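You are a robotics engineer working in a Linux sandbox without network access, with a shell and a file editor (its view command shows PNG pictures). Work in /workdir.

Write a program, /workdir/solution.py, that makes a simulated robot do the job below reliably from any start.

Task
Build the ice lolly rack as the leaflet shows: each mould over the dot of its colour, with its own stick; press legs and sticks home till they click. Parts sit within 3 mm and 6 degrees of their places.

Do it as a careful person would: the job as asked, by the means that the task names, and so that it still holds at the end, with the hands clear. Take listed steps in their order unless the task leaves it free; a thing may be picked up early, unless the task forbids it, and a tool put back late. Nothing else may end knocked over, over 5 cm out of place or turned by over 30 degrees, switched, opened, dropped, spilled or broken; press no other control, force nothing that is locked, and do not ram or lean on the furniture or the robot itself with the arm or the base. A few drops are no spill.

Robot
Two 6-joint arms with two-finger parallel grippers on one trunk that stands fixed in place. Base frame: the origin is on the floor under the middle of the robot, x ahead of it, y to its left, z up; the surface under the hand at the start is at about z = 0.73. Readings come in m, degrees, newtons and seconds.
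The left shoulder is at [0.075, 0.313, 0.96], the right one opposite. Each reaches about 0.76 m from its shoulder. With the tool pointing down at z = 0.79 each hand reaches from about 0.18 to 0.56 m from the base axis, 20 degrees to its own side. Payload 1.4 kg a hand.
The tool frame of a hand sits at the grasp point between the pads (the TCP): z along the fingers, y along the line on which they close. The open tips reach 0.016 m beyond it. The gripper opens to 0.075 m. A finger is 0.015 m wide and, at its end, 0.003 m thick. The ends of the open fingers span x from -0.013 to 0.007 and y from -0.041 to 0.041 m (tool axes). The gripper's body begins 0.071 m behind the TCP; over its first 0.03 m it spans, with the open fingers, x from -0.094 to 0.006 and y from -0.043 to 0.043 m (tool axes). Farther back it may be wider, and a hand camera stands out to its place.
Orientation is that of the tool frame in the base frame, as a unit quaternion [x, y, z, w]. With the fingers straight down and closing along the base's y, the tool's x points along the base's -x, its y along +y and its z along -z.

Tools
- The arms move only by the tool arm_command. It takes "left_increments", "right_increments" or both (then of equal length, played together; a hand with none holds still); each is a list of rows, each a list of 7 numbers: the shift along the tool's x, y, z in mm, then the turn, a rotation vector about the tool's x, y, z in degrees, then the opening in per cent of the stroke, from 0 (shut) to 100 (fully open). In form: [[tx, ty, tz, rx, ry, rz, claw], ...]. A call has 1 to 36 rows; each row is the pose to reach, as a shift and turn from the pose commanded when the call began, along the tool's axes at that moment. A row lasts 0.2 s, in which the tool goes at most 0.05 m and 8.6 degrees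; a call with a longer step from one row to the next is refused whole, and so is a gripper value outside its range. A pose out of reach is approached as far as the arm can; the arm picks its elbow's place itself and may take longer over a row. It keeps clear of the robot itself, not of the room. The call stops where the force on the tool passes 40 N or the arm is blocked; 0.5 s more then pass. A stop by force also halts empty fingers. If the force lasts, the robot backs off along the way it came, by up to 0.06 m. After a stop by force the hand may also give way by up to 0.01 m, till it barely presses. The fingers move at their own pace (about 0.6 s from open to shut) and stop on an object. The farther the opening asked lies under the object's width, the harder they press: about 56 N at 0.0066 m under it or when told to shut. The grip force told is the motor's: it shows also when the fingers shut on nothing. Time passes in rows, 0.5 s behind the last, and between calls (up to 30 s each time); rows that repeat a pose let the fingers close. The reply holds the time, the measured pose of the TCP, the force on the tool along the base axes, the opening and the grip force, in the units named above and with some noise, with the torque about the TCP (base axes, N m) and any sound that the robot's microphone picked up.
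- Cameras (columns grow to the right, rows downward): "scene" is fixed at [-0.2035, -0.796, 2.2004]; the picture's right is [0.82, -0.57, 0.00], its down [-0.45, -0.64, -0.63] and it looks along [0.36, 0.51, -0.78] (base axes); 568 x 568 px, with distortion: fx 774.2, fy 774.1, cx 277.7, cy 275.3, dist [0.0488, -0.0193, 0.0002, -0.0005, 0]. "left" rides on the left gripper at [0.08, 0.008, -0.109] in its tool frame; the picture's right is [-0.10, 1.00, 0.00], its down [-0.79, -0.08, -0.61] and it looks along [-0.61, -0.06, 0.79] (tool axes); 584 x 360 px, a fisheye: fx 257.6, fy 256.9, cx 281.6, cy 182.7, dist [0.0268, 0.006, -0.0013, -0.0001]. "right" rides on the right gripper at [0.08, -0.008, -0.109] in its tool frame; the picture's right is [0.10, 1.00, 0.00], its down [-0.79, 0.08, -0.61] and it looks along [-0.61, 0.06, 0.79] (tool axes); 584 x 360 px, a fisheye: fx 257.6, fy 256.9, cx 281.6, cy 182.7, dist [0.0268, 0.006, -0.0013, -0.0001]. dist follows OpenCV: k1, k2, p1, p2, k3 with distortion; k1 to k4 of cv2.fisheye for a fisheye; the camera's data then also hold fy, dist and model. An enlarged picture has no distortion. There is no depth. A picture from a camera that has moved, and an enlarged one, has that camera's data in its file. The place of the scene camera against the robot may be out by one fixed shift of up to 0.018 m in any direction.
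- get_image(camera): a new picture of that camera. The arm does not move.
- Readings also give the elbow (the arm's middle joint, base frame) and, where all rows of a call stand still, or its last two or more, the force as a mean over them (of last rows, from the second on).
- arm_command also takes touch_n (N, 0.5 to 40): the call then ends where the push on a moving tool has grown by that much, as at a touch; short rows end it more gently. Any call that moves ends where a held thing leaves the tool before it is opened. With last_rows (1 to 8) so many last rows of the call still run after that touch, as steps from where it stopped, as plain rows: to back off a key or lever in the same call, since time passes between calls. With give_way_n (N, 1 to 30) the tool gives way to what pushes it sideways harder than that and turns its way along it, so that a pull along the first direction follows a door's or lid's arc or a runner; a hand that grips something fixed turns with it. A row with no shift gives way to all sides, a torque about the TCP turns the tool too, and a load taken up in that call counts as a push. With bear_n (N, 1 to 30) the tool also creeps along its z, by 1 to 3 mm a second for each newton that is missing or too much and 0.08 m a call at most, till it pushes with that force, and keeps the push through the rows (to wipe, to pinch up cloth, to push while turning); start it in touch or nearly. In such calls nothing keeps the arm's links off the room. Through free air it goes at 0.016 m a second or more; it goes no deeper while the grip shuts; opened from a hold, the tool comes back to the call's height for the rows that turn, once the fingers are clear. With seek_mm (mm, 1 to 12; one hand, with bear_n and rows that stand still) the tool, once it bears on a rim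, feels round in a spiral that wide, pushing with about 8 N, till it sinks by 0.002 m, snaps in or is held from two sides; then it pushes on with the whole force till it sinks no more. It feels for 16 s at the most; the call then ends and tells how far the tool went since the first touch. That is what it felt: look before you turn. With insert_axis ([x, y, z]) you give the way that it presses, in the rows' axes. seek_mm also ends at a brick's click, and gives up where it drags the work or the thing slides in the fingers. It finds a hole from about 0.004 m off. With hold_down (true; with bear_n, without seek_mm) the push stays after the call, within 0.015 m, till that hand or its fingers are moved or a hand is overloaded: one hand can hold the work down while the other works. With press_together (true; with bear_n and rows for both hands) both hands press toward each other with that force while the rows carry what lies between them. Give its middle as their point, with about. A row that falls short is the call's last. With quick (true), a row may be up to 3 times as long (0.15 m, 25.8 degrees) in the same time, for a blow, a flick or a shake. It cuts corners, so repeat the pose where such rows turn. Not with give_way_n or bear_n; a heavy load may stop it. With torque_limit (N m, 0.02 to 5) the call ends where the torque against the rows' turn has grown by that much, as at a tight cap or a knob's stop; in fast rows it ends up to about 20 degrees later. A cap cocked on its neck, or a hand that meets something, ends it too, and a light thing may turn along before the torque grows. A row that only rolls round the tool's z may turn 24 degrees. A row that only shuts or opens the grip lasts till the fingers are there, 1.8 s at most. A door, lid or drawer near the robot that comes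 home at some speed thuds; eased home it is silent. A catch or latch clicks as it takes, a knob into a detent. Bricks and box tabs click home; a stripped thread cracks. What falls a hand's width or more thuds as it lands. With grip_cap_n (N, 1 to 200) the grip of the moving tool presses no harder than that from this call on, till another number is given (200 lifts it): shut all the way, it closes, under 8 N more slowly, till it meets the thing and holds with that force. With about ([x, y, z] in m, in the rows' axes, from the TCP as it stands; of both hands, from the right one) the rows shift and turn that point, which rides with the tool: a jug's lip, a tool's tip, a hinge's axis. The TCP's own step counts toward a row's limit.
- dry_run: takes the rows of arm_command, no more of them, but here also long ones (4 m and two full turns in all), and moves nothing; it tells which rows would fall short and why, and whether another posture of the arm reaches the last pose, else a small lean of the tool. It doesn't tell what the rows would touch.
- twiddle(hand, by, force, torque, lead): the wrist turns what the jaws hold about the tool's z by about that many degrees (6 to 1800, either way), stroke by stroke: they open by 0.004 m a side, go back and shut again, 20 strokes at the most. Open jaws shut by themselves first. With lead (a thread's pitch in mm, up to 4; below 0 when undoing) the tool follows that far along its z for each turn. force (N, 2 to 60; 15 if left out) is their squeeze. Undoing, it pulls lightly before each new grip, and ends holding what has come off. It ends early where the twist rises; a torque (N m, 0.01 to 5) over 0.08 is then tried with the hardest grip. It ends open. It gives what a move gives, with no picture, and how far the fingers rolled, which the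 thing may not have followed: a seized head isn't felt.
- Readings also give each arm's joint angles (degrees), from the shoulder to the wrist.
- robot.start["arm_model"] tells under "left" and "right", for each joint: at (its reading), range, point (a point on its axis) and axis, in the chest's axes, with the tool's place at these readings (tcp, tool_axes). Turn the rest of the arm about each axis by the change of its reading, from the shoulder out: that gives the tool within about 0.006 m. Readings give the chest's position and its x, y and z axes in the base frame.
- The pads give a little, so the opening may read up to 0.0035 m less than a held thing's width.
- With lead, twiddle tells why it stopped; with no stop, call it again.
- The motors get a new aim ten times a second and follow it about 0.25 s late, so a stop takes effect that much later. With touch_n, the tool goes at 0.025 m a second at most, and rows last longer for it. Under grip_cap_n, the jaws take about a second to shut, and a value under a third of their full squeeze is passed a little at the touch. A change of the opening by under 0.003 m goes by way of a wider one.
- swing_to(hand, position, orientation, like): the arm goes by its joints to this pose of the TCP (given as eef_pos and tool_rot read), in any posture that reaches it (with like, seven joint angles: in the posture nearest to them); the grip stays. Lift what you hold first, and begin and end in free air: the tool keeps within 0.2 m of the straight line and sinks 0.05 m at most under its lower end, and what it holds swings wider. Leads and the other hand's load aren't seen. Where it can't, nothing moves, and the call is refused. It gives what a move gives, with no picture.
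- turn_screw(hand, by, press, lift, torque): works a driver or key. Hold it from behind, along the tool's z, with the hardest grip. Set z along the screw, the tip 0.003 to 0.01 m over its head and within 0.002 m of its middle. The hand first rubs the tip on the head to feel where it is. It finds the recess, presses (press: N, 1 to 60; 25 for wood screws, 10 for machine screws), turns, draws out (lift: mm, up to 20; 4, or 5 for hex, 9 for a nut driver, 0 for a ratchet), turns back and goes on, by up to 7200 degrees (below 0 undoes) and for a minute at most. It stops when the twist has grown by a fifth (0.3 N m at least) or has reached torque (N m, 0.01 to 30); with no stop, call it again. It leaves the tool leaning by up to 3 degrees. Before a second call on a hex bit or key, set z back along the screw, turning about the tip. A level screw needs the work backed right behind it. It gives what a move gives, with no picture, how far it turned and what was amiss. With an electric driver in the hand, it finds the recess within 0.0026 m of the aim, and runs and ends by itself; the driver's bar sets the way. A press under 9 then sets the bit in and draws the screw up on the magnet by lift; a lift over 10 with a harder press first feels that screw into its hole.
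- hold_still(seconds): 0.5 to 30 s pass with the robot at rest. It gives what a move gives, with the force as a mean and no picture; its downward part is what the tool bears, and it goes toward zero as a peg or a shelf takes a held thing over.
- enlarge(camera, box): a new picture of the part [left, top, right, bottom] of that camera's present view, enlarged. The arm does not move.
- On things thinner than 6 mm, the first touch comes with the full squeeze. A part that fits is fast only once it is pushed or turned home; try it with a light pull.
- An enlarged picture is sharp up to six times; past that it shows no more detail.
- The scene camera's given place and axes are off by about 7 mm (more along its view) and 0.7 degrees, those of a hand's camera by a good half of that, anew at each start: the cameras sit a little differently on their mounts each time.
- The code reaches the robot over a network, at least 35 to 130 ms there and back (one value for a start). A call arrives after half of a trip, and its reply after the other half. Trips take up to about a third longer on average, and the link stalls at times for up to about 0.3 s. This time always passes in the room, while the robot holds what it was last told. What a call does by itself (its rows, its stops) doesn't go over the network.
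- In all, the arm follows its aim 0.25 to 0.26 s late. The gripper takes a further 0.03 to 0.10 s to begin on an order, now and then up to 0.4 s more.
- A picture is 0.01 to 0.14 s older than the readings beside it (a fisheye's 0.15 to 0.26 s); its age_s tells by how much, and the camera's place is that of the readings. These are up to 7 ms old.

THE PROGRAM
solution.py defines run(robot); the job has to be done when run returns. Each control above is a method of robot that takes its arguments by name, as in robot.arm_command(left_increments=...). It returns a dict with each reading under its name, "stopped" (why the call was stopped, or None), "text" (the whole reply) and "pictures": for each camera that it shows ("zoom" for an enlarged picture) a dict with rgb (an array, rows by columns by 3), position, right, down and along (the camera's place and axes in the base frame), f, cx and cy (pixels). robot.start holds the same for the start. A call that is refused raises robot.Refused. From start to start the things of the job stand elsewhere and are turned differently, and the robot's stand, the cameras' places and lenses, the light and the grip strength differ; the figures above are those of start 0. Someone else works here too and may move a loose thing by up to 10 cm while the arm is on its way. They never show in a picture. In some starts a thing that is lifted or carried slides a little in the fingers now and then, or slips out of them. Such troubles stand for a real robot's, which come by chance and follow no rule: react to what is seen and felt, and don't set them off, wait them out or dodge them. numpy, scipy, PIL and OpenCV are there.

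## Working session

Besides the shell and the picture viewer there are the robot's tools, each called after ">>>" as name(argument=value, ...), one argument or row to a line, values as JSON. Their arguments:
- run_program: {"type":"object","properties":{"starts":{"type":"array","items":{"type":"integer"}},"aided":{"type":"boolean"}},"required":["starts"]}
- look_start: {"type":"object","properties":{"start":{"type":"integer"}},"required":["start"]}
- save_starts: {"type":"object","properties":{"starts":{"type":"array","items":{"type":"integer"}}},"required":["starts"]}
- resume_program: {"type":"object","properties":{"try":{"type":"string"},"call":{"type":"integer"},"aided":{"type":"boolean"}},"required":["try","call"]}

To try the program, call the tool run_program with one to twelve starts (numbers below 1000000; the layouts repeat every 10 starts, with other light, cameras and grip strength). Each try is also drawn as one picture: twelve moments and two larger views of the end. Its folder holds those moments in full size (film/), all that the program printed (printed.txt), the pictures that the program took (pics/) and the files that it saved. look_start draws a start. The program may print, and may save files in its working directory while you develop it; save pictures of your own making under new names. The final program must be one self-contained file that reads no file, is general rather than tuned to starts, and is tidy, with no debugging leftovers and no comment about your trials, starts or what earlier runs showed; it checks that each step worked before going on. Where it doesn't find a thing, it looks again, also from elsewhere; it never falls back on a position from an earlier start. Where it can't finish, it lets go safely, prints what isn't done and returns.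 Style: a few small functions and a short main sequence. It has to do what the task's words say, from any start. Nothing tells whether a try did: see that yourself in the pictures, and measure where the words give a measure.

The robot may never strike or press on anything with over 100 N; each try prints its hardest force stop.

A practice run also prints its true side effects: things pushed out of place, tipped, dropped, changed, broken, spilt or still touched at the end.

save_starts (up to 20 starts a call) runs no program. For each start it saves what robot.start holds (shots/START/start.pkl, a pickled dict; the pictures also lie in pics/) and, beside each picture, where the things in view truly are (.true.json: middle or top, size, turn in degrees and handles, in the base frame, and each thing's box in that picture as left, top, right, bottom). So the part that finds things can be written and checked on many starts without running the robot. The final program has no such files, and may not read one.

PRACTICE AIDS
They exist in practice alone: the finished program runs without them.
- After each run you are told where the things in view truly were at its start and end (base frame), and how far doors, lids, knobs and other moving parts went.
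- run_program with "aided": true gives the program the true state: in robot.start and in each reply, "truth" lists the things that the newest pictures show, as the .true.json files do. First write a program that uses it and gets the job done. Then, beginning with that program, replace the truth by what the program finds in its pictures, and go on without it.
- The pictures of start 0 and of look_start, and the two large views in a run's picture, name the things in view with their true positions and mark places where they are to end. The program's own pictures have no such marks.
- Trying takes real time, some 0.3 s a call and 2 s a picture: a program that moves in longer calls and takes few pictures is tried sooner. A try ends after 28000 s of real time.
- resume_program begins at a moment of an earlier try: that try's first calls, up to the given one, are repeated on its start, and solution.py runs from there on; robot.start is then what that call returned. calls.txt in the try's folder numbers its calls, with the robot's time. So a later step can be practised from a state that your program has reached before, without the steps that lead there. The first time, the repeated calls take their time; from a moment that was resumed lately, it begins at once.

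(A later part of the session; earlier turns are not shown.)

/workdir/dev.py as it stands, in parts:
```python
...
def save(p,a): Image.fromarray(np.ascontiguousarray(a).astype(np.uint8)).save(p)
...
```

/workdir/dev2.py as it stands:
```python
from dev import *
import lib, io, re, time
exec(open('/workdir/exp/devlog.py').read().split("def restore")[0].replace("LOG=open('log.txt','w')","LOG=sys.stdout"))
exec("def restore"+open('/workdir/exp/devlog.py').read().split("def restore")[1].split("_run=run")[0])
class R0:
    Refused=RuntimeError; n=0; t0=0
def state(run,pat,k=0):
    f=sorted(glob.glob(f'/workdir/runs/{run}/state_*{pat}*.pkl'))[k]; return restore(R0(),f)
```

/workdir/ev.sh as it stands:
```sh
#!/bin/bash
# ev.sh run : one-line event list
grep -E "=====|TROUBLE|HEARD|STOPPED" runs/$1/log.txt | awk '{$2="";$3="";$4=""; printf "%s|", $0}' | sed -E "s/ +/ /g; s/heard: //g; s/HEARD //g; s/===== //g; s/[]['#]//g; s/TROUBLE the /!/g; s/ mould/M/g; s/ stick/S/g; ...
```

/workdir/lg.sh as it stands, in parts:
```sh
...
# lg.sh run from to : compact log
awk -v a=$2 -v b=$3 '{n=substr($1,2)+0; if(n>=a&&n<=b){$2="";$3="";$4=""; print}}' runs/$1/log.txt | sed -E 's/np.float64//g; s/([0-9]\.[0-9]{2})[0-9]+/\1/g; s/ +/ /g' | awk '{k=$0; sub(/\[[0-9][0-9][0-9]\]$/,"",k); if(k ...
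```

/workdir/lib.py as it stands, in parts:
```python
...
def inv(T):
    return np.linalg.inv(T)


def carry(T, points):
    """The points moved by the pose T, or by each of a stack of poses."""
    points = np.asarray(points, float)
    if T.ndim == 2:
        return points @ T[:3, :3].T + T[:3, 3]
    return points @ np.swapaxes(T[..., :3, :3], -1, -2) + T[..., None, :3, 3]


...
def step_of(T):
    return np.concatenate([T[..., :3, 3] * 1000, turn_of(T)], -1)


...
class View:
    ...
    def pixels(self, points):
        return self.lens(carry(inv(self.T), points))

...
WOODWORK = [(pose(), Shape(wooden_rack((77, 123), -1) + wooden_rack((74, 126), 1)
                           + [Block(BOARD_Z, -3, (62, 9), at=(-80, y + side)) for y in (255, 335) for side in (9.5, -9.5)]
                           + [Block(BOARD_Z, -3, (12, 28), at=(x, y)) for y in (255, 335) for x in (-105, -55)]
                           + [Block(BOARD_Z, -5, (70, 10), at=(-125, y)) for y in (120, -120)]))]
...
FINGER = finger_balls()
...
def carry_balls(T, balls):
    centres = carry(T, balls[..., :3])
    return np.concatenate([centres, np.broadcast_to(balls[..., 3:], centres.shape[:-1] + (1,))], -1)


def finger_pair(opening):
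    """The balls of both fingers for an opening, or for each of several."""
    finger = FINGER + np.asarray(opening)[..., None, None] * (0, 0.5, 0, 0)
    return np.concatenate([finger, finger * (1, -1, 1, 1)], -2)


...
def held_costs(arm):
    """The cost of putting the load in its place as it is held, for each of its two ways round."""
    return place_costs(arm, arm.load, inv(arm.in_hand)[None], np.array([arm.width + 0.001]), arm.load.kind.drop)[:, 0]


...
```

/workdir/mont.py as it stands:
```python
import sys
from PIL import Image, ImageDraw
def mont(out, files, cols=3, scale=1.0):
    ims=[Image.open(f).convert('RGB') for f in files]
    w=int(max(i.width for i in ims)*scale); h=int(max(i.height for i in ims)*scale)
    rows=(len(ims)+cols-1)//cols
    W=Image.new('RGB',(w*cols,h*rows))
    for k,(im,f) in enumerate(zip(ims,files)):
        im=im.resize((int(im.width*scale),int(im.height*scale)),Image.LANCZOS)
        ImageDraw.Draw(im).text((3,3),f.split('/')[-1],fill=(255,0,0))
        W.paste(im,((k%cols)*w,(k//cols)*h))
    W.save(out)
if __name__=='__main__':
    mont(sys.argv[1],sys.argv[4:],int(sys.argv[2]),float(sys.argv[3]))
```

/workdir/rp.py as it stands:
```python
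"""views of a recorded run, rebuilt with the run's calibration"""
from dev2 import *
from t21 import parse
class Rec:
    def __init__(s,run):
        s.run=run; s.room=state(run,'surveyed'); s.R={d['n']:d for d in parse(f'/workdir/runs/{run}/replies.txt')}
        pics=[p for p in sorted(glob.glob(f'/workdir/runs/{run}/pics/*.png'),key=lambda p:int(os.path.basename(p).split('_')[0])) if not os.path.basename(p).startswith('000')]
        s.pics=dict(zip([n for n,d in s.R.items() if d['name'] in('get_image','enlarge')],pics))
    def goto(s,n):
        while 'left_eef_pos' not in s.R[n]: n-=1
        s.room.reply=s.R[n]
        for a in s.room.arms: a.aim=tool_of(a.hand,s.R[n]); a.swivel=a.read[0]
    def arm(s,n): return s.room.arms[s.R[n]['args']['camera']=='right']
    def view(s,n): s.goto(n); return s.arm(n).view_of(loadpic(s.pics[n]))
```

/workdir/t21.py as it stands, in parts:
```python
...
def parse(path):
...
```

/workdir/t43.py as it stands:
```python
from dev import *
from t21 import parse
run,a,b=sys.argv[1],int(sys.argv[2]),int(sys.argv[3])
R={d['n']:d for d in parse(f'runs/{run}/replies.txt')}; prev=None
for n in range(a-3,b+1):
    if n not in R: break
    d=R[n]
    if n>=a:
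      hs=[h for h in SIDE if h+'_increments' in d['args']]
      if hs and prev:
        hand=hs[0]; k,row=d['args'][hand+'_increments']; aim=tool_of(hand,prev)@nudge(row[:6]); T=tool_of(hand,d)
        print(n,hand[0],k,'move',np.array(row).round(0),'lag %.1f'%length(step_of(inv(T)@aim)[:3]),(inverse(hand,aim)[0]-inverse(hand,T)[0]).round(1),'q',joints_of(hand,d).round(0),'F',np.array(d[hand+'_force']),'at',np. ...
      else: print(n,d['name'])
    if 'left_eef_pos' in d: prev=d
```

View /workdir/v/a.png

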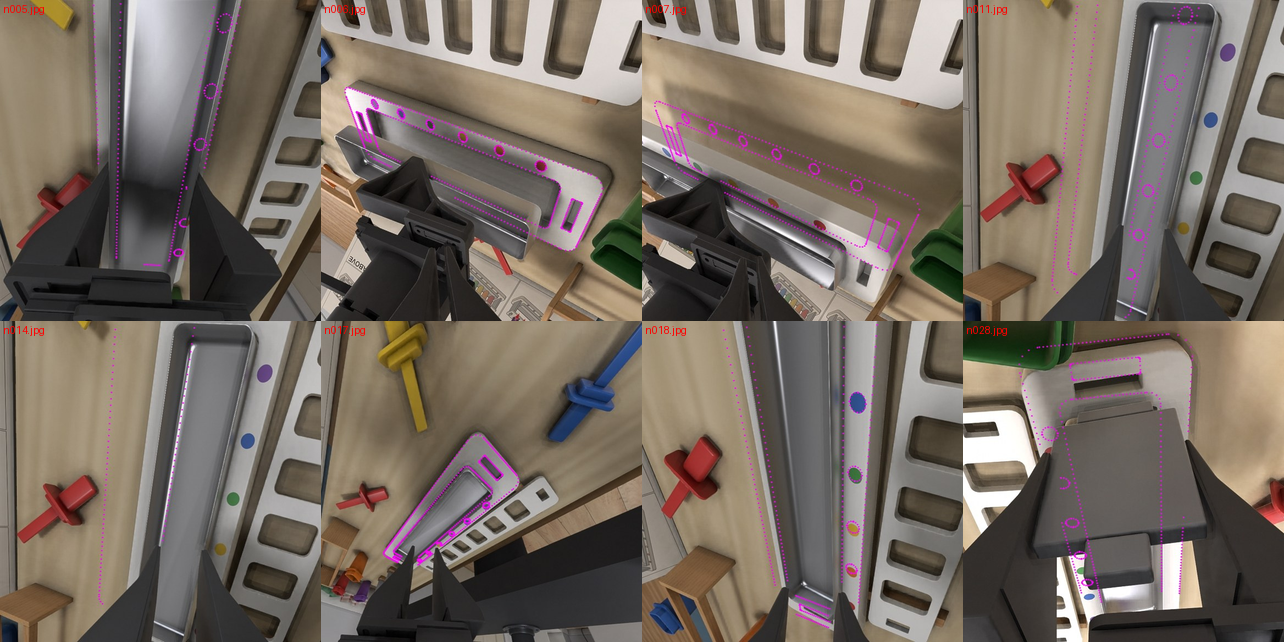

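```bash
cd /workdir; export OMP_NUM_THREADS=1; python3 - <<'E'
from t21 import parse
import json
for d in parse('runs/024_start79/replies.txt'):
    if 157<=d['n']<=196 and 'right_opening' in d: print(d['n'],d['name'],d['right_opening'],d['right_grip_force'],d['right_force'],d['right_torque'],d['args'].get('right_increments',(0,[0]))[1][-1],d.get('heard',''))
for l in open('runs/024_start79/truth.jsonl'):
    n,t=json.loads(l)
    if 150<n<270:
        for x in t:
            if x['name']=='drip pan': print(n,x['centre'],x['yaw'],x['tilt'])
E
cat > t54.py <<'E'
from dev2 import *
for run in sorted(glob.glob('runs/02[34]_*')):
    run=run[5:]
    try: room=state(run,'above_pan')
    except Exception: continue
    a=[a for a in room.arms if a.load][0]
    G=inv(a.in_hand); b=carry_balls(G,finger_pair(a.width)); lo=b[:,2]-b[:,3]; n=len(FINGER)
    print(run,a.hand,'w',a.width,'lowest above base top: %.1f %.1f'%(lo[:n].min()*1e3-11,lo[n:].min()*1e3-11),'cost',held_costs(a).round(1), step_of(G).round(0))
E
python3 t54.py
```

```text
157 arm_command 0.0724 0.2 [-1.0, -1.0, 1.4] [0.04, -0.04, 0.06] 96.855 
158 arm_command 0.0562 57.4 [0.1, 0.7, 1.0] [-0.04, -0.02, -0.05] 0.0 
159 arm_command 0.0563 57.2 [0.0, -0.1, -2.4] [0.06, -0.03, 0.05] 0.0 
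160 arm_command 0.0563 57.0 [-0.5, -0.3, -2.1] [-0.01, -0.01, -0.01] 0.0 
161 arm_command 0.0563 56.9 [-1.9, -0.7, -1.8] [0.0, -0.03, -0.02] 0.0 
162 arm_command 0.0551 52.7 [-2.6, -2.2, -1.6] [0.0, 0.01, 0.0] 0.0 
163 hold_still 0.0551 53.4 [-1.0, -1.7, -1.1] [0.0, -0.01, 0.02] 0 
165 arm_command 0.0551 52.6 [-1.3, -1.9, -0.5] [0.02, 0.01, -0.02] 0 
166 arm_command 0.0551 53.0 [-1.9, -0.9, -1.2] [0.01, 0.03, 0.03] 0 
167 hold_still 0.0551 52.5 [-1.0, -1.8, -1.6] [0.02, 0.02, -0.01] 0 
169 arm_command 0.0551 53.1 [-0.8, -0.3, -1.3] [-0.02, 0.02, 0.01] 0.0 
170 arm_command 0.0551 53.1 [0.3, -0.2, -1.5] [0.0, 0.04, -0.02] 0.0 
171 arm_command 0.0551 53.0 [-1.4, -0.1, -2.4] [0.01, -0.03, 0.0] 0.0 
172 arm_command 0.0551 53.0 [-1.1, -0.1, -1.7] [0.0, 0.0, 0.02] 0.0 
173 arm_command 0.0551 52.6 [-0.3, -0.3, -0.3] [-0.03, -0.04, 0.0] 0.0 
174 arm_command 0.0551 52.9 [-0.5, -1.0, -0.5] [-0.02, 0.04, -0.02] 0.0 
175 arm_command 0.0551 52.7 [-1.1, -0.6, -0.2] [-0.1, -0.03, 0.01] 0.0 
176 arm_command 0.0551 52.9 [-0.8, -1.1, 0.7] [-0.11, 0.01, 0.0] 0.0 
177 arm_command 0.0551 53.0 [-2.2, -2.7, -0.3] [-0.1, 0.0, 0.02] 0.0 
178 arm_command 0.0551 52.9 [0.2, -0.1, 0.1] [0.18, -0.07, 0.01] 0.0 
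179 arm_command 0.0551 53.2 [-0.5, 0.1, 0.4] [0.23, 0.01, 0.04] 0.0 
180 arm_command 0.0551 53.1 [1.2, 2.2, -0.2] [0.0, 0.1, 0.06] 0.0 
181 arm_command 0.0551 52.5 [0.3, -0.2, -0.2] [0.01, 0.01, 0.05] 0.0 
182 arm_command 0.064 0.0 [1.5, 1.7, 0.6] [-0.02, 0.04, -0.01] 85.467 
183 arm_command 0.0641 0.0 [-0.1, -0.7, -5.4] [-0.03, -0.07, -0.01] 85.467 
184 arm_command 0.0641 0.0 [0.1, -0.6, -5.2] [-0.02, -0.04, 0.03] 85.467 
185 arm_command 0.0641 0.4 [0.2, 0.8, -6.3] [-0.04, -0.03, -0.01] 85.467 
186 hold_still 0.0641 0.4 [1.1, 0.0, -6.5] [0.02, -0.03, 0.01] 0 
188 hold_still 0.0641 0.0 [0.5, 0.7, -5.8] [0.03, -0.05, -0.02] 0 
190 arm_command 0.0641 0.9 [0.2, -0.1, -4.4] [0.02, -0.03, -0.03] 0 
191 arm_command 0.0641 0.4 [0.3, 0.3, -4.5] [0.03, -0.06, 0.02] 0 
192 arm_command 0.0199 0.5 [1.3, 1.3, -4.9] [0.04, -0.01, -0.05] 26.667 
193 arm_command 0.0199 0.1 [0.2, 0.5, -0.2] [0.01, 0.01, -0.02] 26.667 
194 hold_still 0.0199 0.1 [0.6, 0.8, 1.1] [0.02, 0.06, 0.01] 0 
196 arm_command 0.0199 0.0 [-6.0, -1.1, 0.3] [-0.04, -0.05, 0.0] 26.667 
151 [0.237, -0.392, 0.752] -90.0 0
155 [0.237, -0.392, 0.752] -90.0 0
164 [0.356, -0.059, 0.796] 89.0 4
168 [0.356, -0.059, 0.796] 89.0 4
187 [0.353, -0.051, 0.818] 90.0 10
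189 [0.353, -0.051, 0.818] 90.0 11
195 [0.312, -0.037, 0.764] 92.0 8
198 [0.312, -0.037, 0.764] 92.0 8
201 [0.312, -0.037, 0.764] 92.0 8
204 [0.312, -0.037, 0.764] 92.0 8
207 [0.312, -0.037, 0.764] 92.0 8
211 [0.312, -0.037, 0.764] 92.0 8
214 [0.312, -0.037, 0.764] 92.0 8
217 [0.312, -0.037, 0.764] 92.0 8
220 [0.312, -0.037, 0.764] 92.0 8
225 [0.312, -0.037, 0.764] 92.0 8
228 [0.312, -0.037, 0.764] 92.0 8
233 [0.312, -0.037, 0.764] 92.0 8
242 [0.312, -0.037, 0.764] 92.0 8
246 [0.312, -0.037, 0.764] 92.0 8
249 [0.312, -0.037, 0.764] 92.0 8
252 [0.312, -0.037, 0.764] 92.0 8
255 [0.312, -0.037, 0.764] 92.0 8
258 [0.312, -0.037, 0.764] 92.0 8
261 [0.312, -0.037, 0.764] 92.0 8
268 [0.312, -0.037, 0.764] 92.0 8
023_start50 left w 0.0552 lowest above base top: 1.4 -2.8 cost [10.3 16.4] [ -1.   9.  26. 105. 101. -34.]
023_start51 right w 0.0553 lowest above base top: 3.5 4.2 cost [ 0.5 60.6] [  -0.   -8.   31. -114. -115.  -22.]
023_start52 right w 0.0553 lowest above base top: 2.2 1.8 cost [0.3 0.9] [   1.   -2.   29. -126.  124.    6.]
023_start53 right w 0.055 lowest above base top: -0.3 4.7 cost [ 0.8 67.4] [  -1.   -2.   30. -111.  106.   25.]
023_start54 right w 0.0558 lowest above base top: 4.5 4.0 cost [ 0.4 16.5] [  -1.  -21.   32. -117.  123.   15.]
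023_start55 right w 0.0552 lowest above base top: 2.9 2.7 cost [ 0.4 16.4] [  -0.   -5.   31. -119.  119.   16.]
023_start57 right w 0.0553 lowest above base top: 2.9 -0.5 cost [ 0.7 13.5] [   0.    2.   29. -127.  126.    9.]
023_start58 right w 0.0552 lowest above base top: 2.6 9.0 cost [ 0.3 50. ] [  -1.   -3.   34. -117.  112.   13.]
023_start59 right w 0.0554 lowest above base top: 0.2 5.4 cost [ 0.6 12.1] [  -1.    7.   30.  124. -124.   16.]
024_start70 left w 0.0551 lowest above base top: 11.5 7.0 cost [ 0.4 49.9] [ -1.  12.  36. 103.  98. -37.]
024_start71 right w 0.0556 lowest above base top: 7.8 4.9 cost [ 0.5 62.1] [  -0.   -6.   33. -117. -117.  -24.]
024_start72 right w 0.0554 lowest above base top: 0.0 3.5 cost [ 0.8 49.4] [   1.   -6.   29. -113. -110.  -23.]
024_start73 right w 0.0559 lowest above base top: -2.8 1.7 cost [10.2 66. ] [  -1.  -10.   27. -113.  107.   24.]
024_start74 right w 0.0556 lowest above base top: 2.7 4.2 cost [ 0.3 49.8] [   0.  -20.   31. -115.  121.   15.]
024_start75 right w 0.0554 lowest above base top: 0.6 -0.3 cost [ 1.  15.9] [   0.   -3.   28. -121.  117.   18.]
024_start76 right w 0.0552 lowest above base top: 2.4 2.8 cost [ 0.3 14. ] [   1.   -0.   30.  124. -127.    4.]
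024_start77 right w 0.0555 lowest above base top: 1.6 -0.6 cost [ 0.8 13.7] [  -0.   -1.   28.  125. -128.   -2.]
024_start78 right w 0.0561 lowest above base top: 12.2 1.0 cost [ 0.8 65.4] [  -2.    1.   33. -114. -123.  -34.]
024_start79 right w 0.0551 lowest above base top: -4.1 0.7 cost [11.4 14.4] [  -1.   -6.   26.  125. -125.   14.]
```

```bash
cd /workdir; export OMP_NUM_THREADS=1; ./ev.sh 024_start73 2500; awk '/=====/{p=($0~/orange mould/)} p' runs/024_start73/log.txt | grep -E "=====|inspect |try|pre-grasp|gripped|TROUBLE|drag" | awk '{$2="";$3="";$4=""; print}' | sed -E 's/np.float64//g; s/([0-9]\.[0-9]{3})[0-9]+/\1/g; s/ +/ /g' | cut -c1-120 | uniq | head -90
```

```text
145 pan|208 leg|248 +|262 leg|301 +|312 plate|357 --|393 +|413 +|416 redM|450 --|477 +|483 orangeM|493 TROUBLE neither hand can get at the orangeM|493 yellowM|534 greenM|569 +|586 blueM|640 purpleM|676 orangeM 1|697 !fingers have missed the orangeM|697 orangeM 2|734 !orangeM caught|734 orangeM 3|777 !orangeM caught|777 orangeM 4|814 !left hand caught|814 orangeM 5|922 STOPPED left stopped in row 3 (left hand): the force on the tool passed its limit at 40 N (the readings are from after the stop); the commanded pose is now the measured one 0.0594|922 !left arm was stopped: stopped in row 3 (left hand): the force on the tool passed its limit at 40 N (the readings are from after the stop); the commanded pose is now the measured one|922 orangeM 6|937 STOPPED left stopped in row 6 (left hand): the force on the tool passed its limit at 40 N (the readings are from after the stop); the commanded pose is now the measured one 0.0584|937 !left arm was stopped: stopped in row 6 (left hand): the force on the tool passed its limit at 40 N (the readings are from after the stop); the commanded pose is now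 the measured one|937 orangeM 7|955 !fingers have missed the orangeM|955 orangeM 8|983 !fingers have missed the orangeM|983 orangeM 9|1010 !fingers have missed the orangeM|1010 orangeM 10|1027 !fingers have missed the orangeM|1027 orangeM 11|1045 !fingers have missed the orangeM|1045 redS|1106 !redM is no longer where it was|1106 redS 1|1127 -+-|1129 +|1137 yellowS|1175 +|1178 --|1179 +++|1189 greenS|1252 +|1262 blueS|1343 -|1345 -|1347 +|1348 -|1350 +|1351 +|1352 -|1361 purpleS|1393 +|1394 -|1405 +|1422 +|1438 -|1442 +|1461 -|1477 -|1478 +|1495 +|1511 -|1512 +|1568 +|1598 orangeM 12|1615 !fingers have missed the orangeM|

#483 ===== orange mould 0
#493 inspect 0.865 [-0.42 2.47 -0.09 -0.58 -0.69 2.76] [067]
#493 try left 4.738 [ 1. 0. 2.89 -0.52 252.58 -12.01 0.53]
#493 try left 5.023 [ 1. 0. 4.38 -35.69 228.57 -13.79 2.69]
#493 try left 5.059 [ 1. 0. 4.65 -37.55 235.02 -14.94 -1.35]
#493 try left 5.204 [ 1. 1. 2.98 -29.02 274.86 10.91 -8.59]
#493 try left 5.477 [ 1. 1. 3.38 -42.22 269.48 11.4 -5.81]
#493 try left 5.537 [ 1. 1. 4.33 -31.18 280.33 9.82 -12.61]
#493 try left 5.768 [ 1. 0. -0.37 5.38 243.55 -11.29 -1.15]
#493 try left 25.45 [ 1. 0. 4.26 -22.41 241.86 -16.89 -6.03]
#493 try left 25.73 [ 1. 0. 2.95 -22.41 248.06 -11.96 4.48]
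#493 try left 26.25 [ 1. 0. 7.73 -44.95 229.97 -13.06 5.74]
#493 try left 61.54 [ 1. 1. 5.38 -18.8 273.34 11.83 -11.68]
#493 TROUBLE neither hand can get at the orange mould
#676 ===== orange mould 1
#686 inspect 0.842 [ 0.3 -1.23 0.08 0.25 0.21 1.37] [118]
#686 try left 3.955 [ 1. 0. 0.99 12.14 212.07 19.86 -0.66]
#691 pre-grasp 0.770 [ 0.1 0.92 -0.91 1.61 -1.49 -0.97] [119]
#695 gripped [ 0.82 0.47 0.57 -0.01 0.14 -0.06] 0.045 0.038
#697 TROUBLE the fingers have missed the orange mould
#697 ===== orange mould 2
#705 inspect 0.676 [ 6.79 0.94 -3.06 0.58 -1.1 -1.58] [120]
#705 inspect wider 0.02 0.696 [121]
#705 try left 3.46 [ 1. 0. 8.61 15.05 217.33 -13.06 2.67]
#705 try left 4.162 [ 1. 1. 7.47 -26.69 267.66 6.98 -6.57]
#709 pre-grasp 0.818 [ 0.32 -0.14 0.04 0.46 -0.09 -0.91] [122]
#714 gripped [ 0.36 -0.57 -0.44 0.02 0.04 -0.11] 0.037 0.038
#734 TROUBLE the orange mould is caught on something
#734 ===== orange mould 3
#741 inspect 0.827 [ 0.04 1. 0.17 -1.91 -2.33 4.87] [123]
#741 try left 2.735 [ 1. 1. 4.27 16.16 253.67 5.03 -3.19]
#746 pre-grasp 0.745 [ 0.25 -1.41 0.55 -0.4 0.08 0.09] [124]
#755 gripped [ 1.04 0.1 -0.78 0.19 -0. 0.26] 0.039 0.038
#777 TROUBLE the orange mould is caught on something
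#777 ===== orange mould 4
#785 inspect 0.880 [ 3.16 -1.04 0.47 -0.24 -7.13 6.46] [125]
#785 try left 3.637 [ 1. 1. 6.47 13.04 259.42 6. -4.93]
#790 pre-grasp 0.777 [-0.47 -0.48 0.25 0.54 -0.18 0.04] [126]
#800 gripped [-0.35 0.03 0.53 0.17 0.04 0.2 ] 0.039 0.038
#814 TROUBLE the left hand is caught on something
#814 ===== orange mould 5
#823 inspect 0.282 [ 5.19 -15.33 -4.48 -5.37 -1.24 1.21] [127]
#823 inspect wider 0.02 0.388 [128]
#833 inspect wider 0.13 0.388 [129]
#907 inspect 0.113 [ 0.43 -2.83 -0.32 -0.16 3.83 0.16] [130]
#907 inspect wider 0.02 0.594 [131]
#916 inspect wider 0.13 0.771 [132]
#916 try left 3.139 [ 1. 1. 7.13 13.09 238.83 -19.86 -0.26]
#920 pre-grasp 0.982 [-0.08 0.24 -0.76 -1.42 -0.8 0.26] [133]
#922 TROUBLE the left arm was stopped: stopped in row 3 (left hand): the force on the tool passed its limit at 40 N (the
#922 ===== orange mould 6
#929 inspect 0.878 [-0.26 0.16 -0.17 -0.36 0.1 -0.27] [134]
#929 try left 2.251 [ 1. 1. 3.1 15.2 234.31 -14.6 -5.38]
#933 pre-grasp 0.939 [-0.04 -0.91 0.2 -1.34 -1.1 0.04] [135]
#937 TROUBLE the left arm was stopped: stopped in row 6 (left hand): the force on the tool passed its limit at 40 N (the
#937 ===== orange mould 7
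#944 inspect 0.863 [-0.29 1.24 -0.08 0.33 -0.72 -0.04] [136]
#944 try left 2.05 [ 1. 1. -0.19 13.83 240.73 -10.58 -2.35]
#949 pre-grasp 0.935 [-0.01 -1.26 0.22 -1.69 -0.28 -0.11] [137]
#953 gripped [ 0.3 11.97 38.3 -2.35 -0.4 -1.1 ] 0.055 0.038
#955 TROUBLE the fingers have missed the orange mould
#955 ===== orange mould 8
#962 inspect 0.665 [-0.25 -1.56 0.95 0.52 0.72 0.27] [138]
#962 inspect wider 0.02 0.665 [139]
#962 try left 2.126 [ 1. 0. 3.26 13.47 214.37 8.71 -7.94]
#967 pre-grasp 0.710 [ 0.15 0.94 -0.74 -0.3 -0.62 -0.1 ] [140]
#980 gripped [-0.08 1.6 0.5 -0.29 -0.16 0.38] 0.009 0.038
#983 TROUBLE the fingers have missed the orange mould
#983 ===== orange mould 9
#990 inspect 0.158 [-2.19 3.04 -1.58 3.63 -1.95 0.09] [141]
#990 inspect wider 0.02 0.290 [142]
#1000 inspect wider 0.13 0.638 [143]
#1000 try left 3.757 [ 1. 0. 0.47 -33.25 267.51 1.02 0.71]
#1004 pre-grasp 0.745 [-0.26 -0.27 -0.17 -0.63 -0.19 0.24] [144]
#1008 gripped [-4.87 -0.5 45.42 0.09 -1.06 -0.46] 0.048 0.036
#1010 TROUBLE the fingers have missed the orange mould
#1010 ===== orange mould 10
#1017 inspect 0.710 [ 0.28 -0.16 -0.01 0.6 0.12 0.75] [145]
#1017 inspect wider 0.02 0.710 [146]
#1017 try left 3.73 [ 1. 0. 2.23 -30.85 271.54 1.92 1.14]
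#1022 pre-grasp 0.778 [-0.48 -0.44 0.25 -1.14 -0.44 -0.26] [147]
#1025 gripped [-3.3 1.79 45.86 -0.47 -0.41 -0.86] 0.048 0.036
#1027 TROUBLE the fingers have missed the orange mould
#1027 ===== orange mould 11
#1034 inspect 0.818 [-0.27 0.17 0.08 -1.81 -1.03 -0.39] [148]
#1034 try left 3.732 [ 1. 0. 4.19 -33.16 270.51 4.11 1.89]
#1040 pre-grasp 0.870 [ 0.69 -0.42 -1.47 0.29 0.94 0.43] [149]
#1043 gripped [-0.29 0.41 47.83 0.22 -0.07 0.4 ] 0.049 0.036
#1045 TROUBLE the fingers have missed the orange mould
#1598 ===== orange mould 12
```

```bash
cd /workdir; export OMP_NUM_THREADS=1; r=runs/024_start73; python3 mont.py v/a.png 4 0.55 $r/n067.jpg $r/n119.jpg $r/n122.jpg $r/n123.jpg $r/n125.jpg $r/n132.jpg $r/n137.jpg $r/n148.jpg; python3 t43.py 024_start73 713 734 | cut -c1-170;  python3 t43.py 024_start73 920 923 | cut -c1-170; python3 t43.py 024_start73 933 938 | cut -c1-170
```

```text
713 l 5 move [ 0. -0. 31.  0.  0. -0. 72.] lag 1.1 [ 0.1 -0.1  0.1  0.  -0.  -0.1] q [  9.  62.  60.  67.  -0. 102.] F [-0.9 -0.2  0.6] at [0.51 0.42 0.77] 
714 l 3 move [0. 0. 0. 0. 0. 0. 0.] lag 1.0 [ 0.  -0.1  0.3 -0.4  0.2  0.2] q [  9.  62.  59.  68.  -1. 102.] F [-2.2 -0.9  0.4] at [0.51 0.42 0.77] 
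715 l 5 move [  0.  -1. -31.   0.   0.  -0.   0.] lag 6.6 [-0.  -0.8  0.   0.3 -0.1 -0.2] q [  9.  62.  54.  73.  -1. 102.] F [-2.5 -1.  -0.5] at [0.52 0.42 0.79] 
716 l 2 move [ 0.  0. -6. -1.  0. -0.  0.] lag 5.6 [ 0.1 -0.3 -0.7  0.7  0.2  0.1] q [  9.  61.  55.  73.  -1. 102.] F [ 1.6 -0.1 -1.8] at [0.52 0.42 0.8 ] 
717 l 2 move [ 0.  1. -6. -0. -0. -0.  0.] lag 5.1 [-0.  -0.9  0.5 -0.4  0.1  0. ] q [  9.  62.  54.  74.  -1. 102.] F [-6.6 -1.3 -5. ] at [0.52 0.42 0.8 ] 
718 l 2 move [-0.  1. -5. -1.  0.  0.  0.] lag 4.4 [-0.  -0.4 -0.2  0.3  0.1  0. ] q [  9.  61.  55.  73.  -1. 102.] F [ 5.7  0.9 -6. ] at [0.52 0.42 0.8 ] 
719 l 2 move [ 0. -3. 22.  2.  0.  0.  0.] lag 21.3 [-0.   2.5  0.1 -0.3 -0.3  0. ] q [  9.  62.  54.  73.  -1. 101.] F [-1.1  0.3 -0.2] at [0.52 0.42 0.8 ] 
720 l 3 move [ 1.  1.  8. -0.  0. -0.  0.] lag 0.8 [-0.1 -0.3  0.7 -0.7 -0.2 -0.2] q [  9.  62.  55.  72.  -1. 101.] F [-0.1  0.4 -0.7] at [0.52 0.42 0.79] 
721 l 3 move [-1. -1.  9. -0.  0.  0.  0.] lag 5.8 [ 0.1 -0.4 -0.7  0.5  0.2  0.1] q [  9.  62.  58.  69.  -1. 101.] F [ 1.4  0.6 -0.2] at [0.51 0.42 0.77] 
722 l 2 move [ 1.  1. -6. -1. -0. -0.  0.] lag 2.1 [-0.  -0.2 -0.1  0.   0.1  0.1] q [  9.  62.  58.  69.  -1. 101.] F [-0.1  0.4 -1.6] at [0.51 0.42 0.78] 
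723 l 2 move [-0.  1. -2. -0. -0.  0.  0.] lag 1.8 [-0.1 -0.1  0.5 -0.3  0.1  0.1] q [  9.  62.  57.  70.  -1. 101.] F [ 8.2  0.8 -2.4] at [0.51 0.42 0.78] 
724 l 2 move [-1. -0.  1.  0. -0.  0.  0.] lag 1.2 [ 0.  -0.1  0.  -0.1  0.1  0. ] q [  9.  62.  58.  69.  -1. 101.] F [-5.8 -0.4  0.1] at [0.51 0.42 0.78] 
725 l 2 move [ 0.  1. -1. -0. -0. -0.  0.] lag 0.9 [ 0.   0.  -0.2  0.1  0.1  0.1] q [  9.  62.  58.  69.  -1. 101.] F [ 0.5  0.5 -0.7] at [0.51 0.42 0.78] 
726 l 2 move [-0. -0.  8. -0. -0.  0.  0.] lag 4.1 [-0.   0.2  0.4 -0.2  0.  -0.5] q [  9.  62.  59.  68.  -1. 102.] F [1.1 1.4 0.3] at [0.51 0.42 0.77] 
727 l 2 move [-0. -1.  3.  0. -0. -0.  0.] lag 0.9 [ 0.   0.5 -0.7  0.5  0.1  0.1] q [  9.  62.  60.  67.  -1. 101.] F [ 3.3  0.3 -0.1] at [0.51 0.42 0.77] 
728 l 3 move [ 0.  0.  0.  0. -0. -0. 62.] lag 0.8 [ 0.  -0.1  0.1 -0.1  0.   0. ] q [  9.  62.  60.  67.  -1. 101.] F [2.7 0.6 0.3] at [0.51 0.42 0.77] 
729 l 3 move [ 7.  4. -8.  0.  0. -0. 62.] lag 4.0 [ 0.2  0.3  0.2 -0.1 -0.1  0.3] q [  9.  63.  55.  70.  -1. 102.] F [-2.8 -1.1  0.8] at [0.52 0.42 0.78] 
730 l 2 move [ 2. -1.  3.  0.  0.  0. 62.] lag 0.7 [-0.  -0.1  0.1  0.  -0.1  0.2] q [ 10.  63.  55.  70.  -1. 102.] F [-0.4 -0.3  0.4] at [0.52 0.42 0.78] 
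731 l 2 move [ 0. -0. -1.  0.  0.  0. 62.] lag 0.6 [-0.  -0.1  0.2  0.  -0.1  0.2] q [ 10.  63.  55.  70.  -1. 102.] F [-0.7  0.   0.7] at [0.52 0.42 0.78] 
732 l 5 move [ -0.  -0. -31.   0.   0.   0.  62.] lag 4.4 [-0.  -0.1 -0.7  0.3  0.1 -0.2] q [ 10.  63.  50.  77.  -1. 102.] F [-2.9 -1.2 -1.2] at [0.52 0.42 0.81] 
733 l 2 move [-0.  2. -4. -1.  0. -0. 62.] lag 2.1 [-0.  -0.1  0.7 -0.5  0.1 -0.2] q [ 10.  63.  49.  77.  -1. 102.] F [-2.4 -0.1  0.4] at [0.52 0.42 0.81] 
734 l 5 move [ -0.  -1. -28.   0.  -0.  -0.  62.] lag 1.1 [-0.   1.  -1.7  1.1  0.2 -0.3] q [ 10.  62.  42.  84.  -1. 102.] F [-1.5 -0.6  0. ] at [0.53 0.42 0.84] 
920 enlarge
921 l 5 move [ 4.  2. 27. -1. -1. -0. 79.] lag 13.0 [ 1.1  1.5 -0.2  0.2  1.1  0.1] q [ -9.  31. 120.   9. -27.  92.] F [-2.8 -2.6  4.3] at [0.47 0.35 0.81] 
922 l 3 move [-0. -8. 10.  2. -1. -0. 79.] lag 12.5 [ 0.5  1.   0.1  0.9  0.6 -0.2] q [ -8.  32. 120.   8. -26.  93.] F [ 0.4 -0.7 -0.3] at [0.48 0.35 0.81] 
923 l 3 move [ 0.  0.  0.  0. -0. -0. 27.] lag 14.9 [-0.1  0.1  0.7  2.5  0.1 -0.4] q [ -8.  31. 119.   6. -26.  93.] F [ 2.5 -0.7  0.9] at [0.49 0.35 0.82] 
933 enlarge
934 l 5 move [-13.  -7.  24.  -0.  -1.   0.  76.] lag 5.5 [ 0.2  0.5  0.4 -0.8  0.6  0.6] q [ -8.  27. 116.  25. -31.  85.] F [-0.1  0.8  0.3] at [0.45 0.37 0.85] 
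935 l 6 move [-16.  -9.  28.  -0.  -1.   1.  76.] lag 0.8 [ 0.1 -0.1  0.2 -0.1  0.1  0.2] q [ -8.  31. 119.  18. -30.  86.] F [-3.  -1.1  1.4] at [0.44 0.37 0.81] 
936 l 5 move [-12.  12.  24.  -0.  -0.   0.  76.] lag 3.9 [ 0.1  0.6 -0.7 -0.3  0.1  0.1] q [ -8.  37. 115.  16. -30.  86.] F [-4.4  0.8  2.6] at [0.46 0.37 0.79] 
937 l 6 move [-14.  16.  26.  -0.  -0.  -0.  76.] lag 38.9 [  0.4   6.1  -1.4 -10.7   0.1  -0.4] q [ -8.  38. 110.  25. -30.  87.] F [-0.8  1.5  2.8] at [0.46 0.37 0.8 ] 
938 l 3 move [-0.  0. -0. -0. -0. -0. 27.] lag 5.1 [-0.1 -0.  -0.   1.6  0.  -0.3] q [ -8.  38. 110.  23. -30.  87.] F [-0.4  0.7  0.8] at [0.46 0.37 0.8 ] 
```

View /workdir/v/a.png

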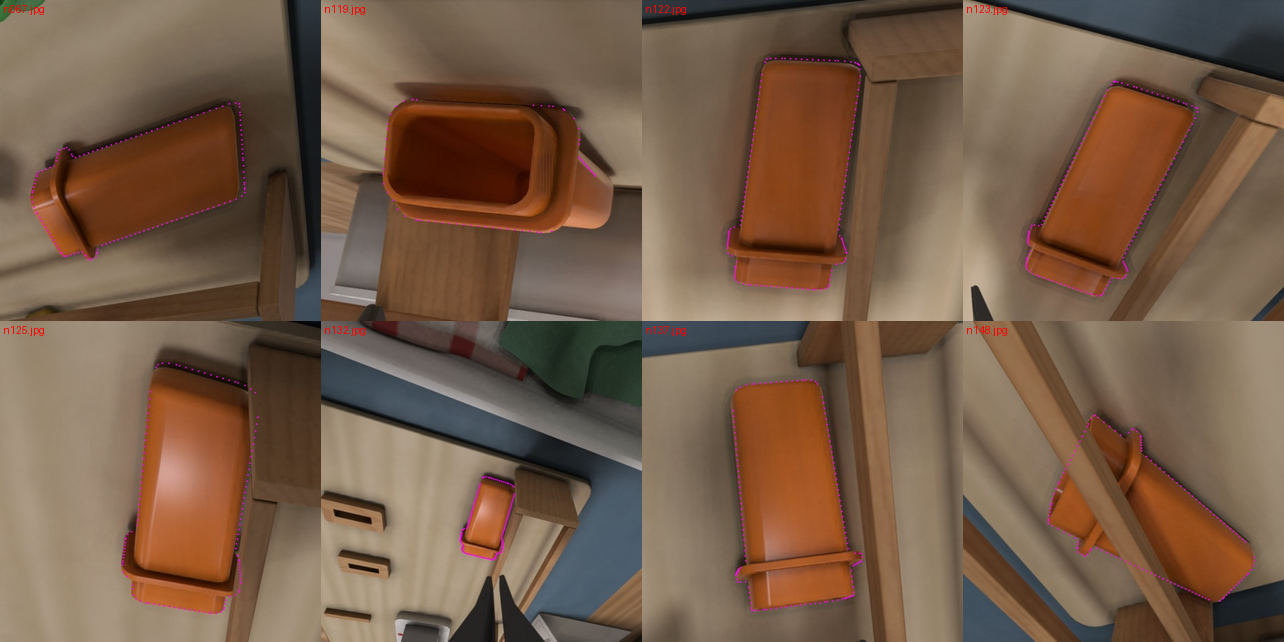

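```bash
cd /workdir; export OMP_NUM_THREADS=1; cat dev.py | head -40; cat > t55.py <<'E'
from rp import *
from PIL import Image
r=Rec(sys.argv[1]); room=r.room
def draw(v,things):
    im=v.rgb.copy()
    for T,s in things:
        for b in s.solids:
            c=carry(T,b.box)
            for i in range(8):
                for j in (1,2,4):
                    if not i&j:
                        P=np.linspace(c[i],c[i|j],40); P=P[carry(inv(v.T),P)[:,2]>.02]
                        if len(P)>1: cv2.polylines(im,[np.rint(v.pixels(P)*8).astype(np.int32).clip(-99999,99999)],False,(0,255,255),1,cv2.LINE_AA,3)
    return im
fs=[]
for n in map(int,sys.argv[2:]):
    n=max(k for k in r.pics if k<=n)
    Image.fromarray(draw(r.view(n),WOODWORK)).save(f'v/w{n}.png'); fs.append(f'v/w{n}.png')
os.system('python3 mont.py v/a.png 3 0.7 '+' '.join(fs))
E
python3 t55.py 024_start73 493 702 705 741 785 929; python3 t43.py 024_start73 799 815 | cut -c1-170
```

```text
from lib import *
import json, pickle, glob, os, sys
from PIL import Image
np.set_printoptions(precision=2,suppress=True,linewidth=170)
def loadpic(p):
    d=json.load(open(p[:-4]+'.json')); d['rgb']=np.array(Image.open(p).convert('RGB')); return d
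def save(p,a): Image.fromarray(np.ascontiguousarray(a).astype(np.uint8)).save(p)
def rect(v,O,u,w,ur,wr,s=4,grid=10):
    """plane O + a*u + b*w ; a to the right, b up; ranges in mm"""
    a=np.arange(ur[0]*s,ur[1]*s)/s; b=np.arange(wr[1]*s,wr[0]*s,-1)/s
    P=np.array(O)+a[None,:,None]*np.array(u)/1e3+b[:,None,None]*np.array(w)/1e3
    px=v.pixels(P).astype(np.float32); im=cv2.remap(v.rgb,px[...,0],px[...,1],cv2.INTER_CUBIC)
    if grid:
        o=im.copy()
        for g in range(-1000,1000,grid):
            x=int((g-ur[0])*s); y=int((wr[1]-g)*s)
            cv2.line(o,(x,0),(x,9999),(0,0,255),1); cv2.line(o,(0,y),(9999,y),(0,0,255),1)
        im=cv2.addWeighted(im,.78,o,.22,0)
        for g in range(-1000,1000,grid*2):
            x=int((g-ur[0])*s); y=int((wr[1]-g)*s)
            cv2.putText(im,str(g),(x+1,10),0,.35,(255,0,0)); cv2.putText(im,str(g),(1,y-1),0,.35,(255,0,0))
    return im
def tile(ims,cols):
    h=max(i.shape[0] for i in ims); w=max(i.shape[1] for i in ims); rows=-(-len(ims)//cols)
    o=np.zeros((h*rows,w*cols,3),np.uint8)
    for k,i in enumerate(ims): o[k//cols*h:k//cols*h+i.shape[0],k%cols*w:k%cols*w+i.shape[1]]=i
    return o
def draw(v,items,scale=1,col=(255,0,255)):
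    im=cv2.resize(v.rgb,None,fx=scale,fy=scale,interpolation=cv2.INTER_CUBIC)
    for T,shape in items:
        _,px,n,_=outline(v,shape,T)
        for p in (px+.5)*scale-.5: cv2.circle(im,tuple(np.rint(p*16).astype(int)),12,col,-1,cv2.LINE_AA,4)
    return im
class FakeRobot:
    Refused=RuntimeError
    def __init__(self,start): self.start=start
def mkview(d):
    v=View.__new__(View); v.__dict__.update(d); v.maps={}
    if v.smooth is None: v.smooth=cv2.GaussianBlur(v.rgb.astype(np.float32),(0,0),.8); v.depth=v.depth.astype(np.float32)
    return v
799 l 2 move [-1. -1.  1.  0. -0.  0. 71.] lag 0.8 [-0.   0.2 -0.3  0.2 -0.   0.1] q [ 2. 57. 70. 59. -6. 93.] F [ 3.8  0.4 -1. ] at [0.51 0.38 0.77] 
800 l 3 move [0. 0. 0. 0. 0. 0. 0.] lag 1.0 [-0.  -0.1  0.2  0.1 -0.2 -0. ] q [ 2. 57. 70. 59. -6. 93.] F [ 1.7  0.2 -0.7] at [0.51 0.38 0.77] 
801 l 5 move [ -0.   0. -29.   0.   0.   0.   0.] lag 5.8 [-0.1 -0.4 -0.6  1.2 -0.  -0. ] q [ 2. 56. 67. 63. -6. 93.] F [-4.5  0.7 -2.7] at [0.52 0.37 0.8 ] 
802 l 2 move [ 0. -2. -6.  0.  0.  0.  0.] lag 5.1 [-0.1 -0.3 -0.5  1.2 -0.3 -0. ] q [ 1. 56. 67. 63. -6. 93.] F [-0.3  1.6 -5.1] at [0.52 0.37 0.8 ] 
803 l 2 move [ 1. -2. -5.  0.  0.  0.  0.] lag 4.7 [-0.1 -0.5 -0.   0.7 -0.3 -0.1] q [ 1. 56. 66. 64. -6. 93.] F [-1.8  1.2 -5.9] at [0.52 0.37 0.8 ] 
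804 l 2 move [ 1. -2. -4.  0.  0. -0.  0.] lag 4.3 [-0.1 -0.4  0.   0.5 -0.6 -0.4] q [ 2. 56. 66. 64. -6. 93.] F [-0.8  0.7 -7.9] at [0.52 0.37 0.8 ] 
805 l 2 move [ 1. -2. -4.  0.  1. -0.  0.] lag 4.1 [-0.1 -0.4  0.1  0.4 -0.6 -0.4] q [ 2. 56. 66. 64. -6. 93.] F [-1.   1.6 -8.3] at [0.52 0.37 0.8 ] 
806 l 6 move [ -2. -23. -19.   0.  -0.   0.   0.] lag 19.6 [-0.5 -2.4 -0.2  0.2 -0.   0.9] q [ 2. 51. 74. 63. -6. 92.] F [  5.5   3.2 -15.6] at [0.49 0.37 0.8 ] 
807 l 2 move [-1. -4. 23.  2. -1. -1.  0.] lag 21.8 [ 0.4  2.9 -0.2 -0.3  0.5 -0.4] q [ 2. 51. 74. 63. -6. 92.] F [ 5.   1.8 -7.8] at [0.49 0.37 0.8 ] 
808 l 3 move [ 1.  9. -1. -1.  0.  0.  0.] lag 8.7 [ 0.  -0.2  0.2 -2.3 -0.2  0.1] q [ 2. 53. 72. 65. -6. 92.] F [ 2.   2.  -7.7] at [0.49 0.37 0.8 ] 
809 l 2 move [ 0.  9. -2. -2.  0.  0.  0.] lag 8.2 [-0.1 -0.1  0.  -1.9 -0.1  0.3] q [ 2. 53. 72. 65. -6. 92.] F [ 8.9  1.8 -8. ] at [0.49 0.37 0.8 ] 
810 l 2 move [ -1. -18.   2.   4.  -1.  -0.   0.] lag 17.0 [ 0.2  0.1  0.2  3.6  0.4 -0.5] q [ 2. 53. 72. 66. -6. 92.] F [ 0.4  1.6 -7.4] at [0.49 0.37 0.8 ] 
811 l 3 move [ 0.  0.  0. -0. -0. -0. 65.] lag 1.9 [-0.  -0.2 -0.   0.1 -0.2  0.1] q [ 2. 53. 72. 66. -6. 92.] F [-0.6  1.  -0.2] at [0.48 0.37 0.8 ] 
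812 l 6 move [ -1.  -0. -33.   0.  -0.  -0.  65.] lag 20.5 [ 0.4  1.6  1.4 -3.7  1.   0.3] q [ 1. 50. 64. 76. -6. 91.] F [-5.3 -0.1 -1.1] at [0.49 0.37 0.85] 
813 l 3 move [-1.  8. 17. -1. -1. -0. 65.] lag 7.3 [ 0.1  0.4  0.9 -0.8  0.4  0.4] q [ 1. 51. 65. 74. -6. 91.] F [0.1 0.6 1.1] at [0.49 0.37 0.84] 
814 l 2 move [  1.  -8. -25.   1.   1.  -0.  65.] lag 7.7 [-0.2 -0.6 -0.7  0.5 -0.4 -0.3] q [ 0. 50. 63. 78. -7. 90.] F [-2.9  0.2 -1.2] at [0.49 0.37 0.86] 
815 l 3 move [ 0. -0.  0. -0. -0. -0. 27.] lag 2.3 [ 0.2  0.   0.4 -0.3  0.1  0.2] q [ 0. 50. 62. 78. -7. 90.] F [-0.6  0.6 -0.4] at [0.49 0.37 0.86] 
```

View /workdir/v/a.png

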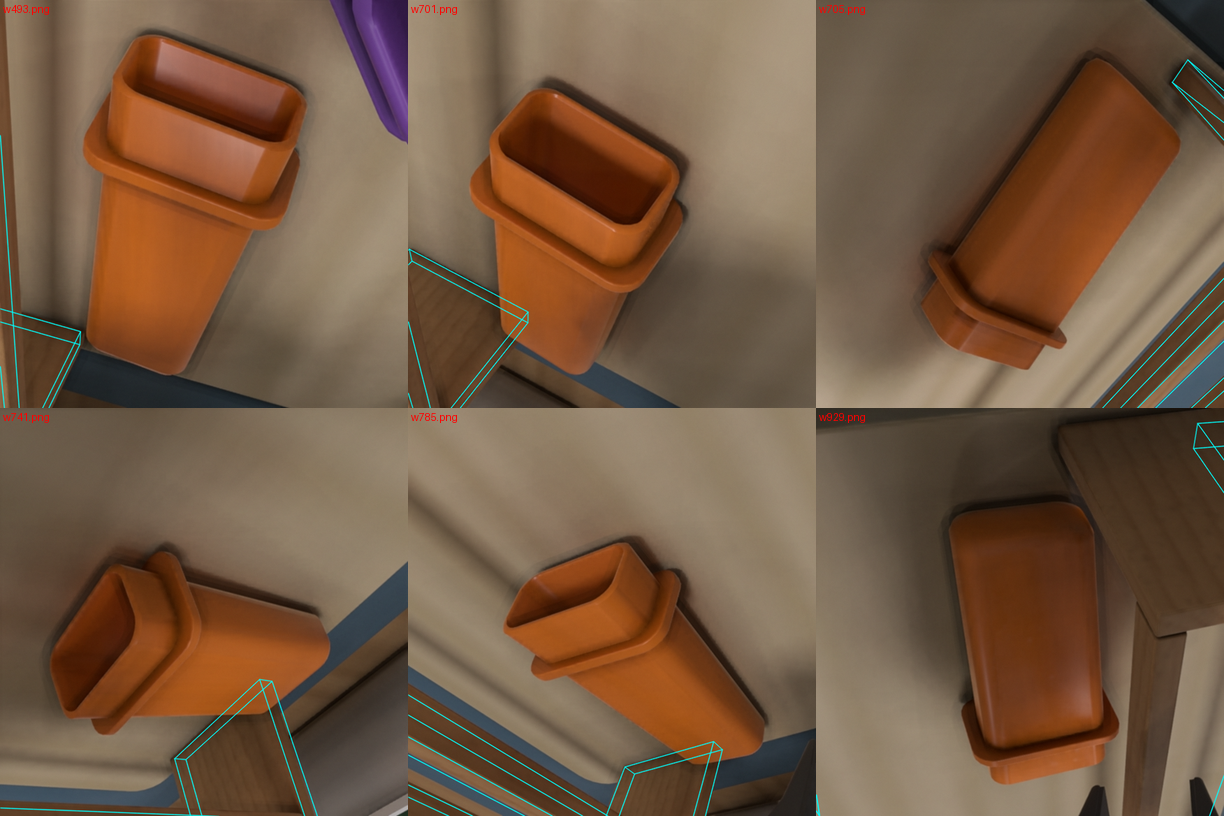

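```bash
cd /workdir; export OMP_NUM_THREADS=1; ./ev.sh 024_start74 700; grep -n "passed its limit" runs/024_start74/replies.txt | cut -c1-120; grep -B12 "TROUBLE" runs/024_start74/log.txt | awk '{$2="";$3="";$4=""; print}' | cut -c1-140 | head -40
```

```text
144 pan|192 leg|230 +|241 leg|280 !leg caught|280 leg 1|310 !leg has slid in the fingers|310 leg 2|352 +|362 plate|399 --|400 +|401 -|451 +|469 +|472 redM|508 --|515 orangeM|551 +|557 yellowM|591 -|612 greenM|654 blueM|719 purpleM|778 +|799 +|802 redS|806 STOPPED right stopped in row 13 (right hand): the force on the tool passed its limit at 40 N (the readings are from after the stop); the commanded pose is now the measured one 0.0034|807 STOPPED right stopped in row 1 (right hand): the force on the tool passed its limit at 40 N (the readings are from after the stop); the commanded pose is now the measured one 0.0035|872 --|873 +|874 -|880 +|882 +|883 -|896 orangeS|992 +|993 -|994 +|998 -|99

14504:stopped in row 13 (right hand): the force on the tool passed its limit at 40 N (the readings are from after the st
14527:stopped in row 1 (right hand): the force on the tool passed its limit at 40 N (the readings are from after the sto
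#230    HEARD ['heard: snap']
#230    press 3 [0.3 0.8 0.7] h0.7 [-0.4 -0.2 -0.1] [1.5, -0.1, 4.2] m0
#231    relaxed [0.3 0.5 1.1] h1.1 [-0.5 -0.3 -0.1] [0.8, -1.5, 1.3] m0
#241    onto 0.9734 [ 0.19 0.01 0.22 -0. -0. 0.17] [ 1.48 2.06 3.24 -2.04] [019]
#241    onto 0.9734 [ 0.19 0.01 0.22 -0. -0. 0.17] [ 1.48 2.06 3.24 -2.04] [020]
#241    sits leg 0.8902 [ 0.34 -0.42 -0.42 -0.21 -0.21 -1.12] 0.4921 [021]
#241    sits leg 0.8902 [ 0.34 -0.42 -0.42 -0.21 -0.21 -1.12] 0.4921 [022]
#241    ===== leg 0
#249    inspect 0.9245 [ 0.46 -0.48 0.6 -0.12 -0.09 0.28] [023]
#249    try right 1.779 [ 1. 1. 2.46 53.19 247.92 11.6 -5.35]
#256    pre-grasp 0.9071 [ 0.75 -2.17 -0.89 1.03 0.11 0.71] [024]
#262    gripped [-0.34 1.16 -0.13 -0.11 -0.06 -0.14] 0.0577 0.0565
#280    TROUBLE the leg is caught on something
#280    ===== leg 1
#290    inspect 0.9046 [ 12.09 3.48 4.87 -1.64 -10.2 8.78] [025]
#290    try left 1.554 [ 1. 1. 2. 62. 244.4 14.7 1.95]
#295    pre-grasp 0.9357 [-0.24 -0.21 0.47 -0.02 0.05 -0.03] [026]
#299    gripped [-0.48 -0.29 -0.01 -0.09 0.19 -0.37] 0.0555 0.0565
#303    own left 0.5008 pass None
#307    watch 0.7564 1.972 [ 2.09 -1.15 0.14 -8.88 -2.62 0.36] 0.0555 [027]
#310    watch 0.8818 0.7272 [ -0.33 -1.82 3.2 -14.68 2.04 -2.06] 0.0555 [028]
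#310    onto 0.959 [ 0.72 -1.29 -1.42 0.01 0.01 -0.14] [-2.89 1.18 -0.37 0.19] [029]
#310    onto 0.959 [ 0.72 -1.29 -1.42 0.01 0.01 -0.14] [-2.89 1.18 -0.37 0.19] [030]
#310    in hand [ -0.33 -1.62 3.22 -14.96 1.94 -2.25]
#310    TROUBLE the leg has slid in the fingers
```

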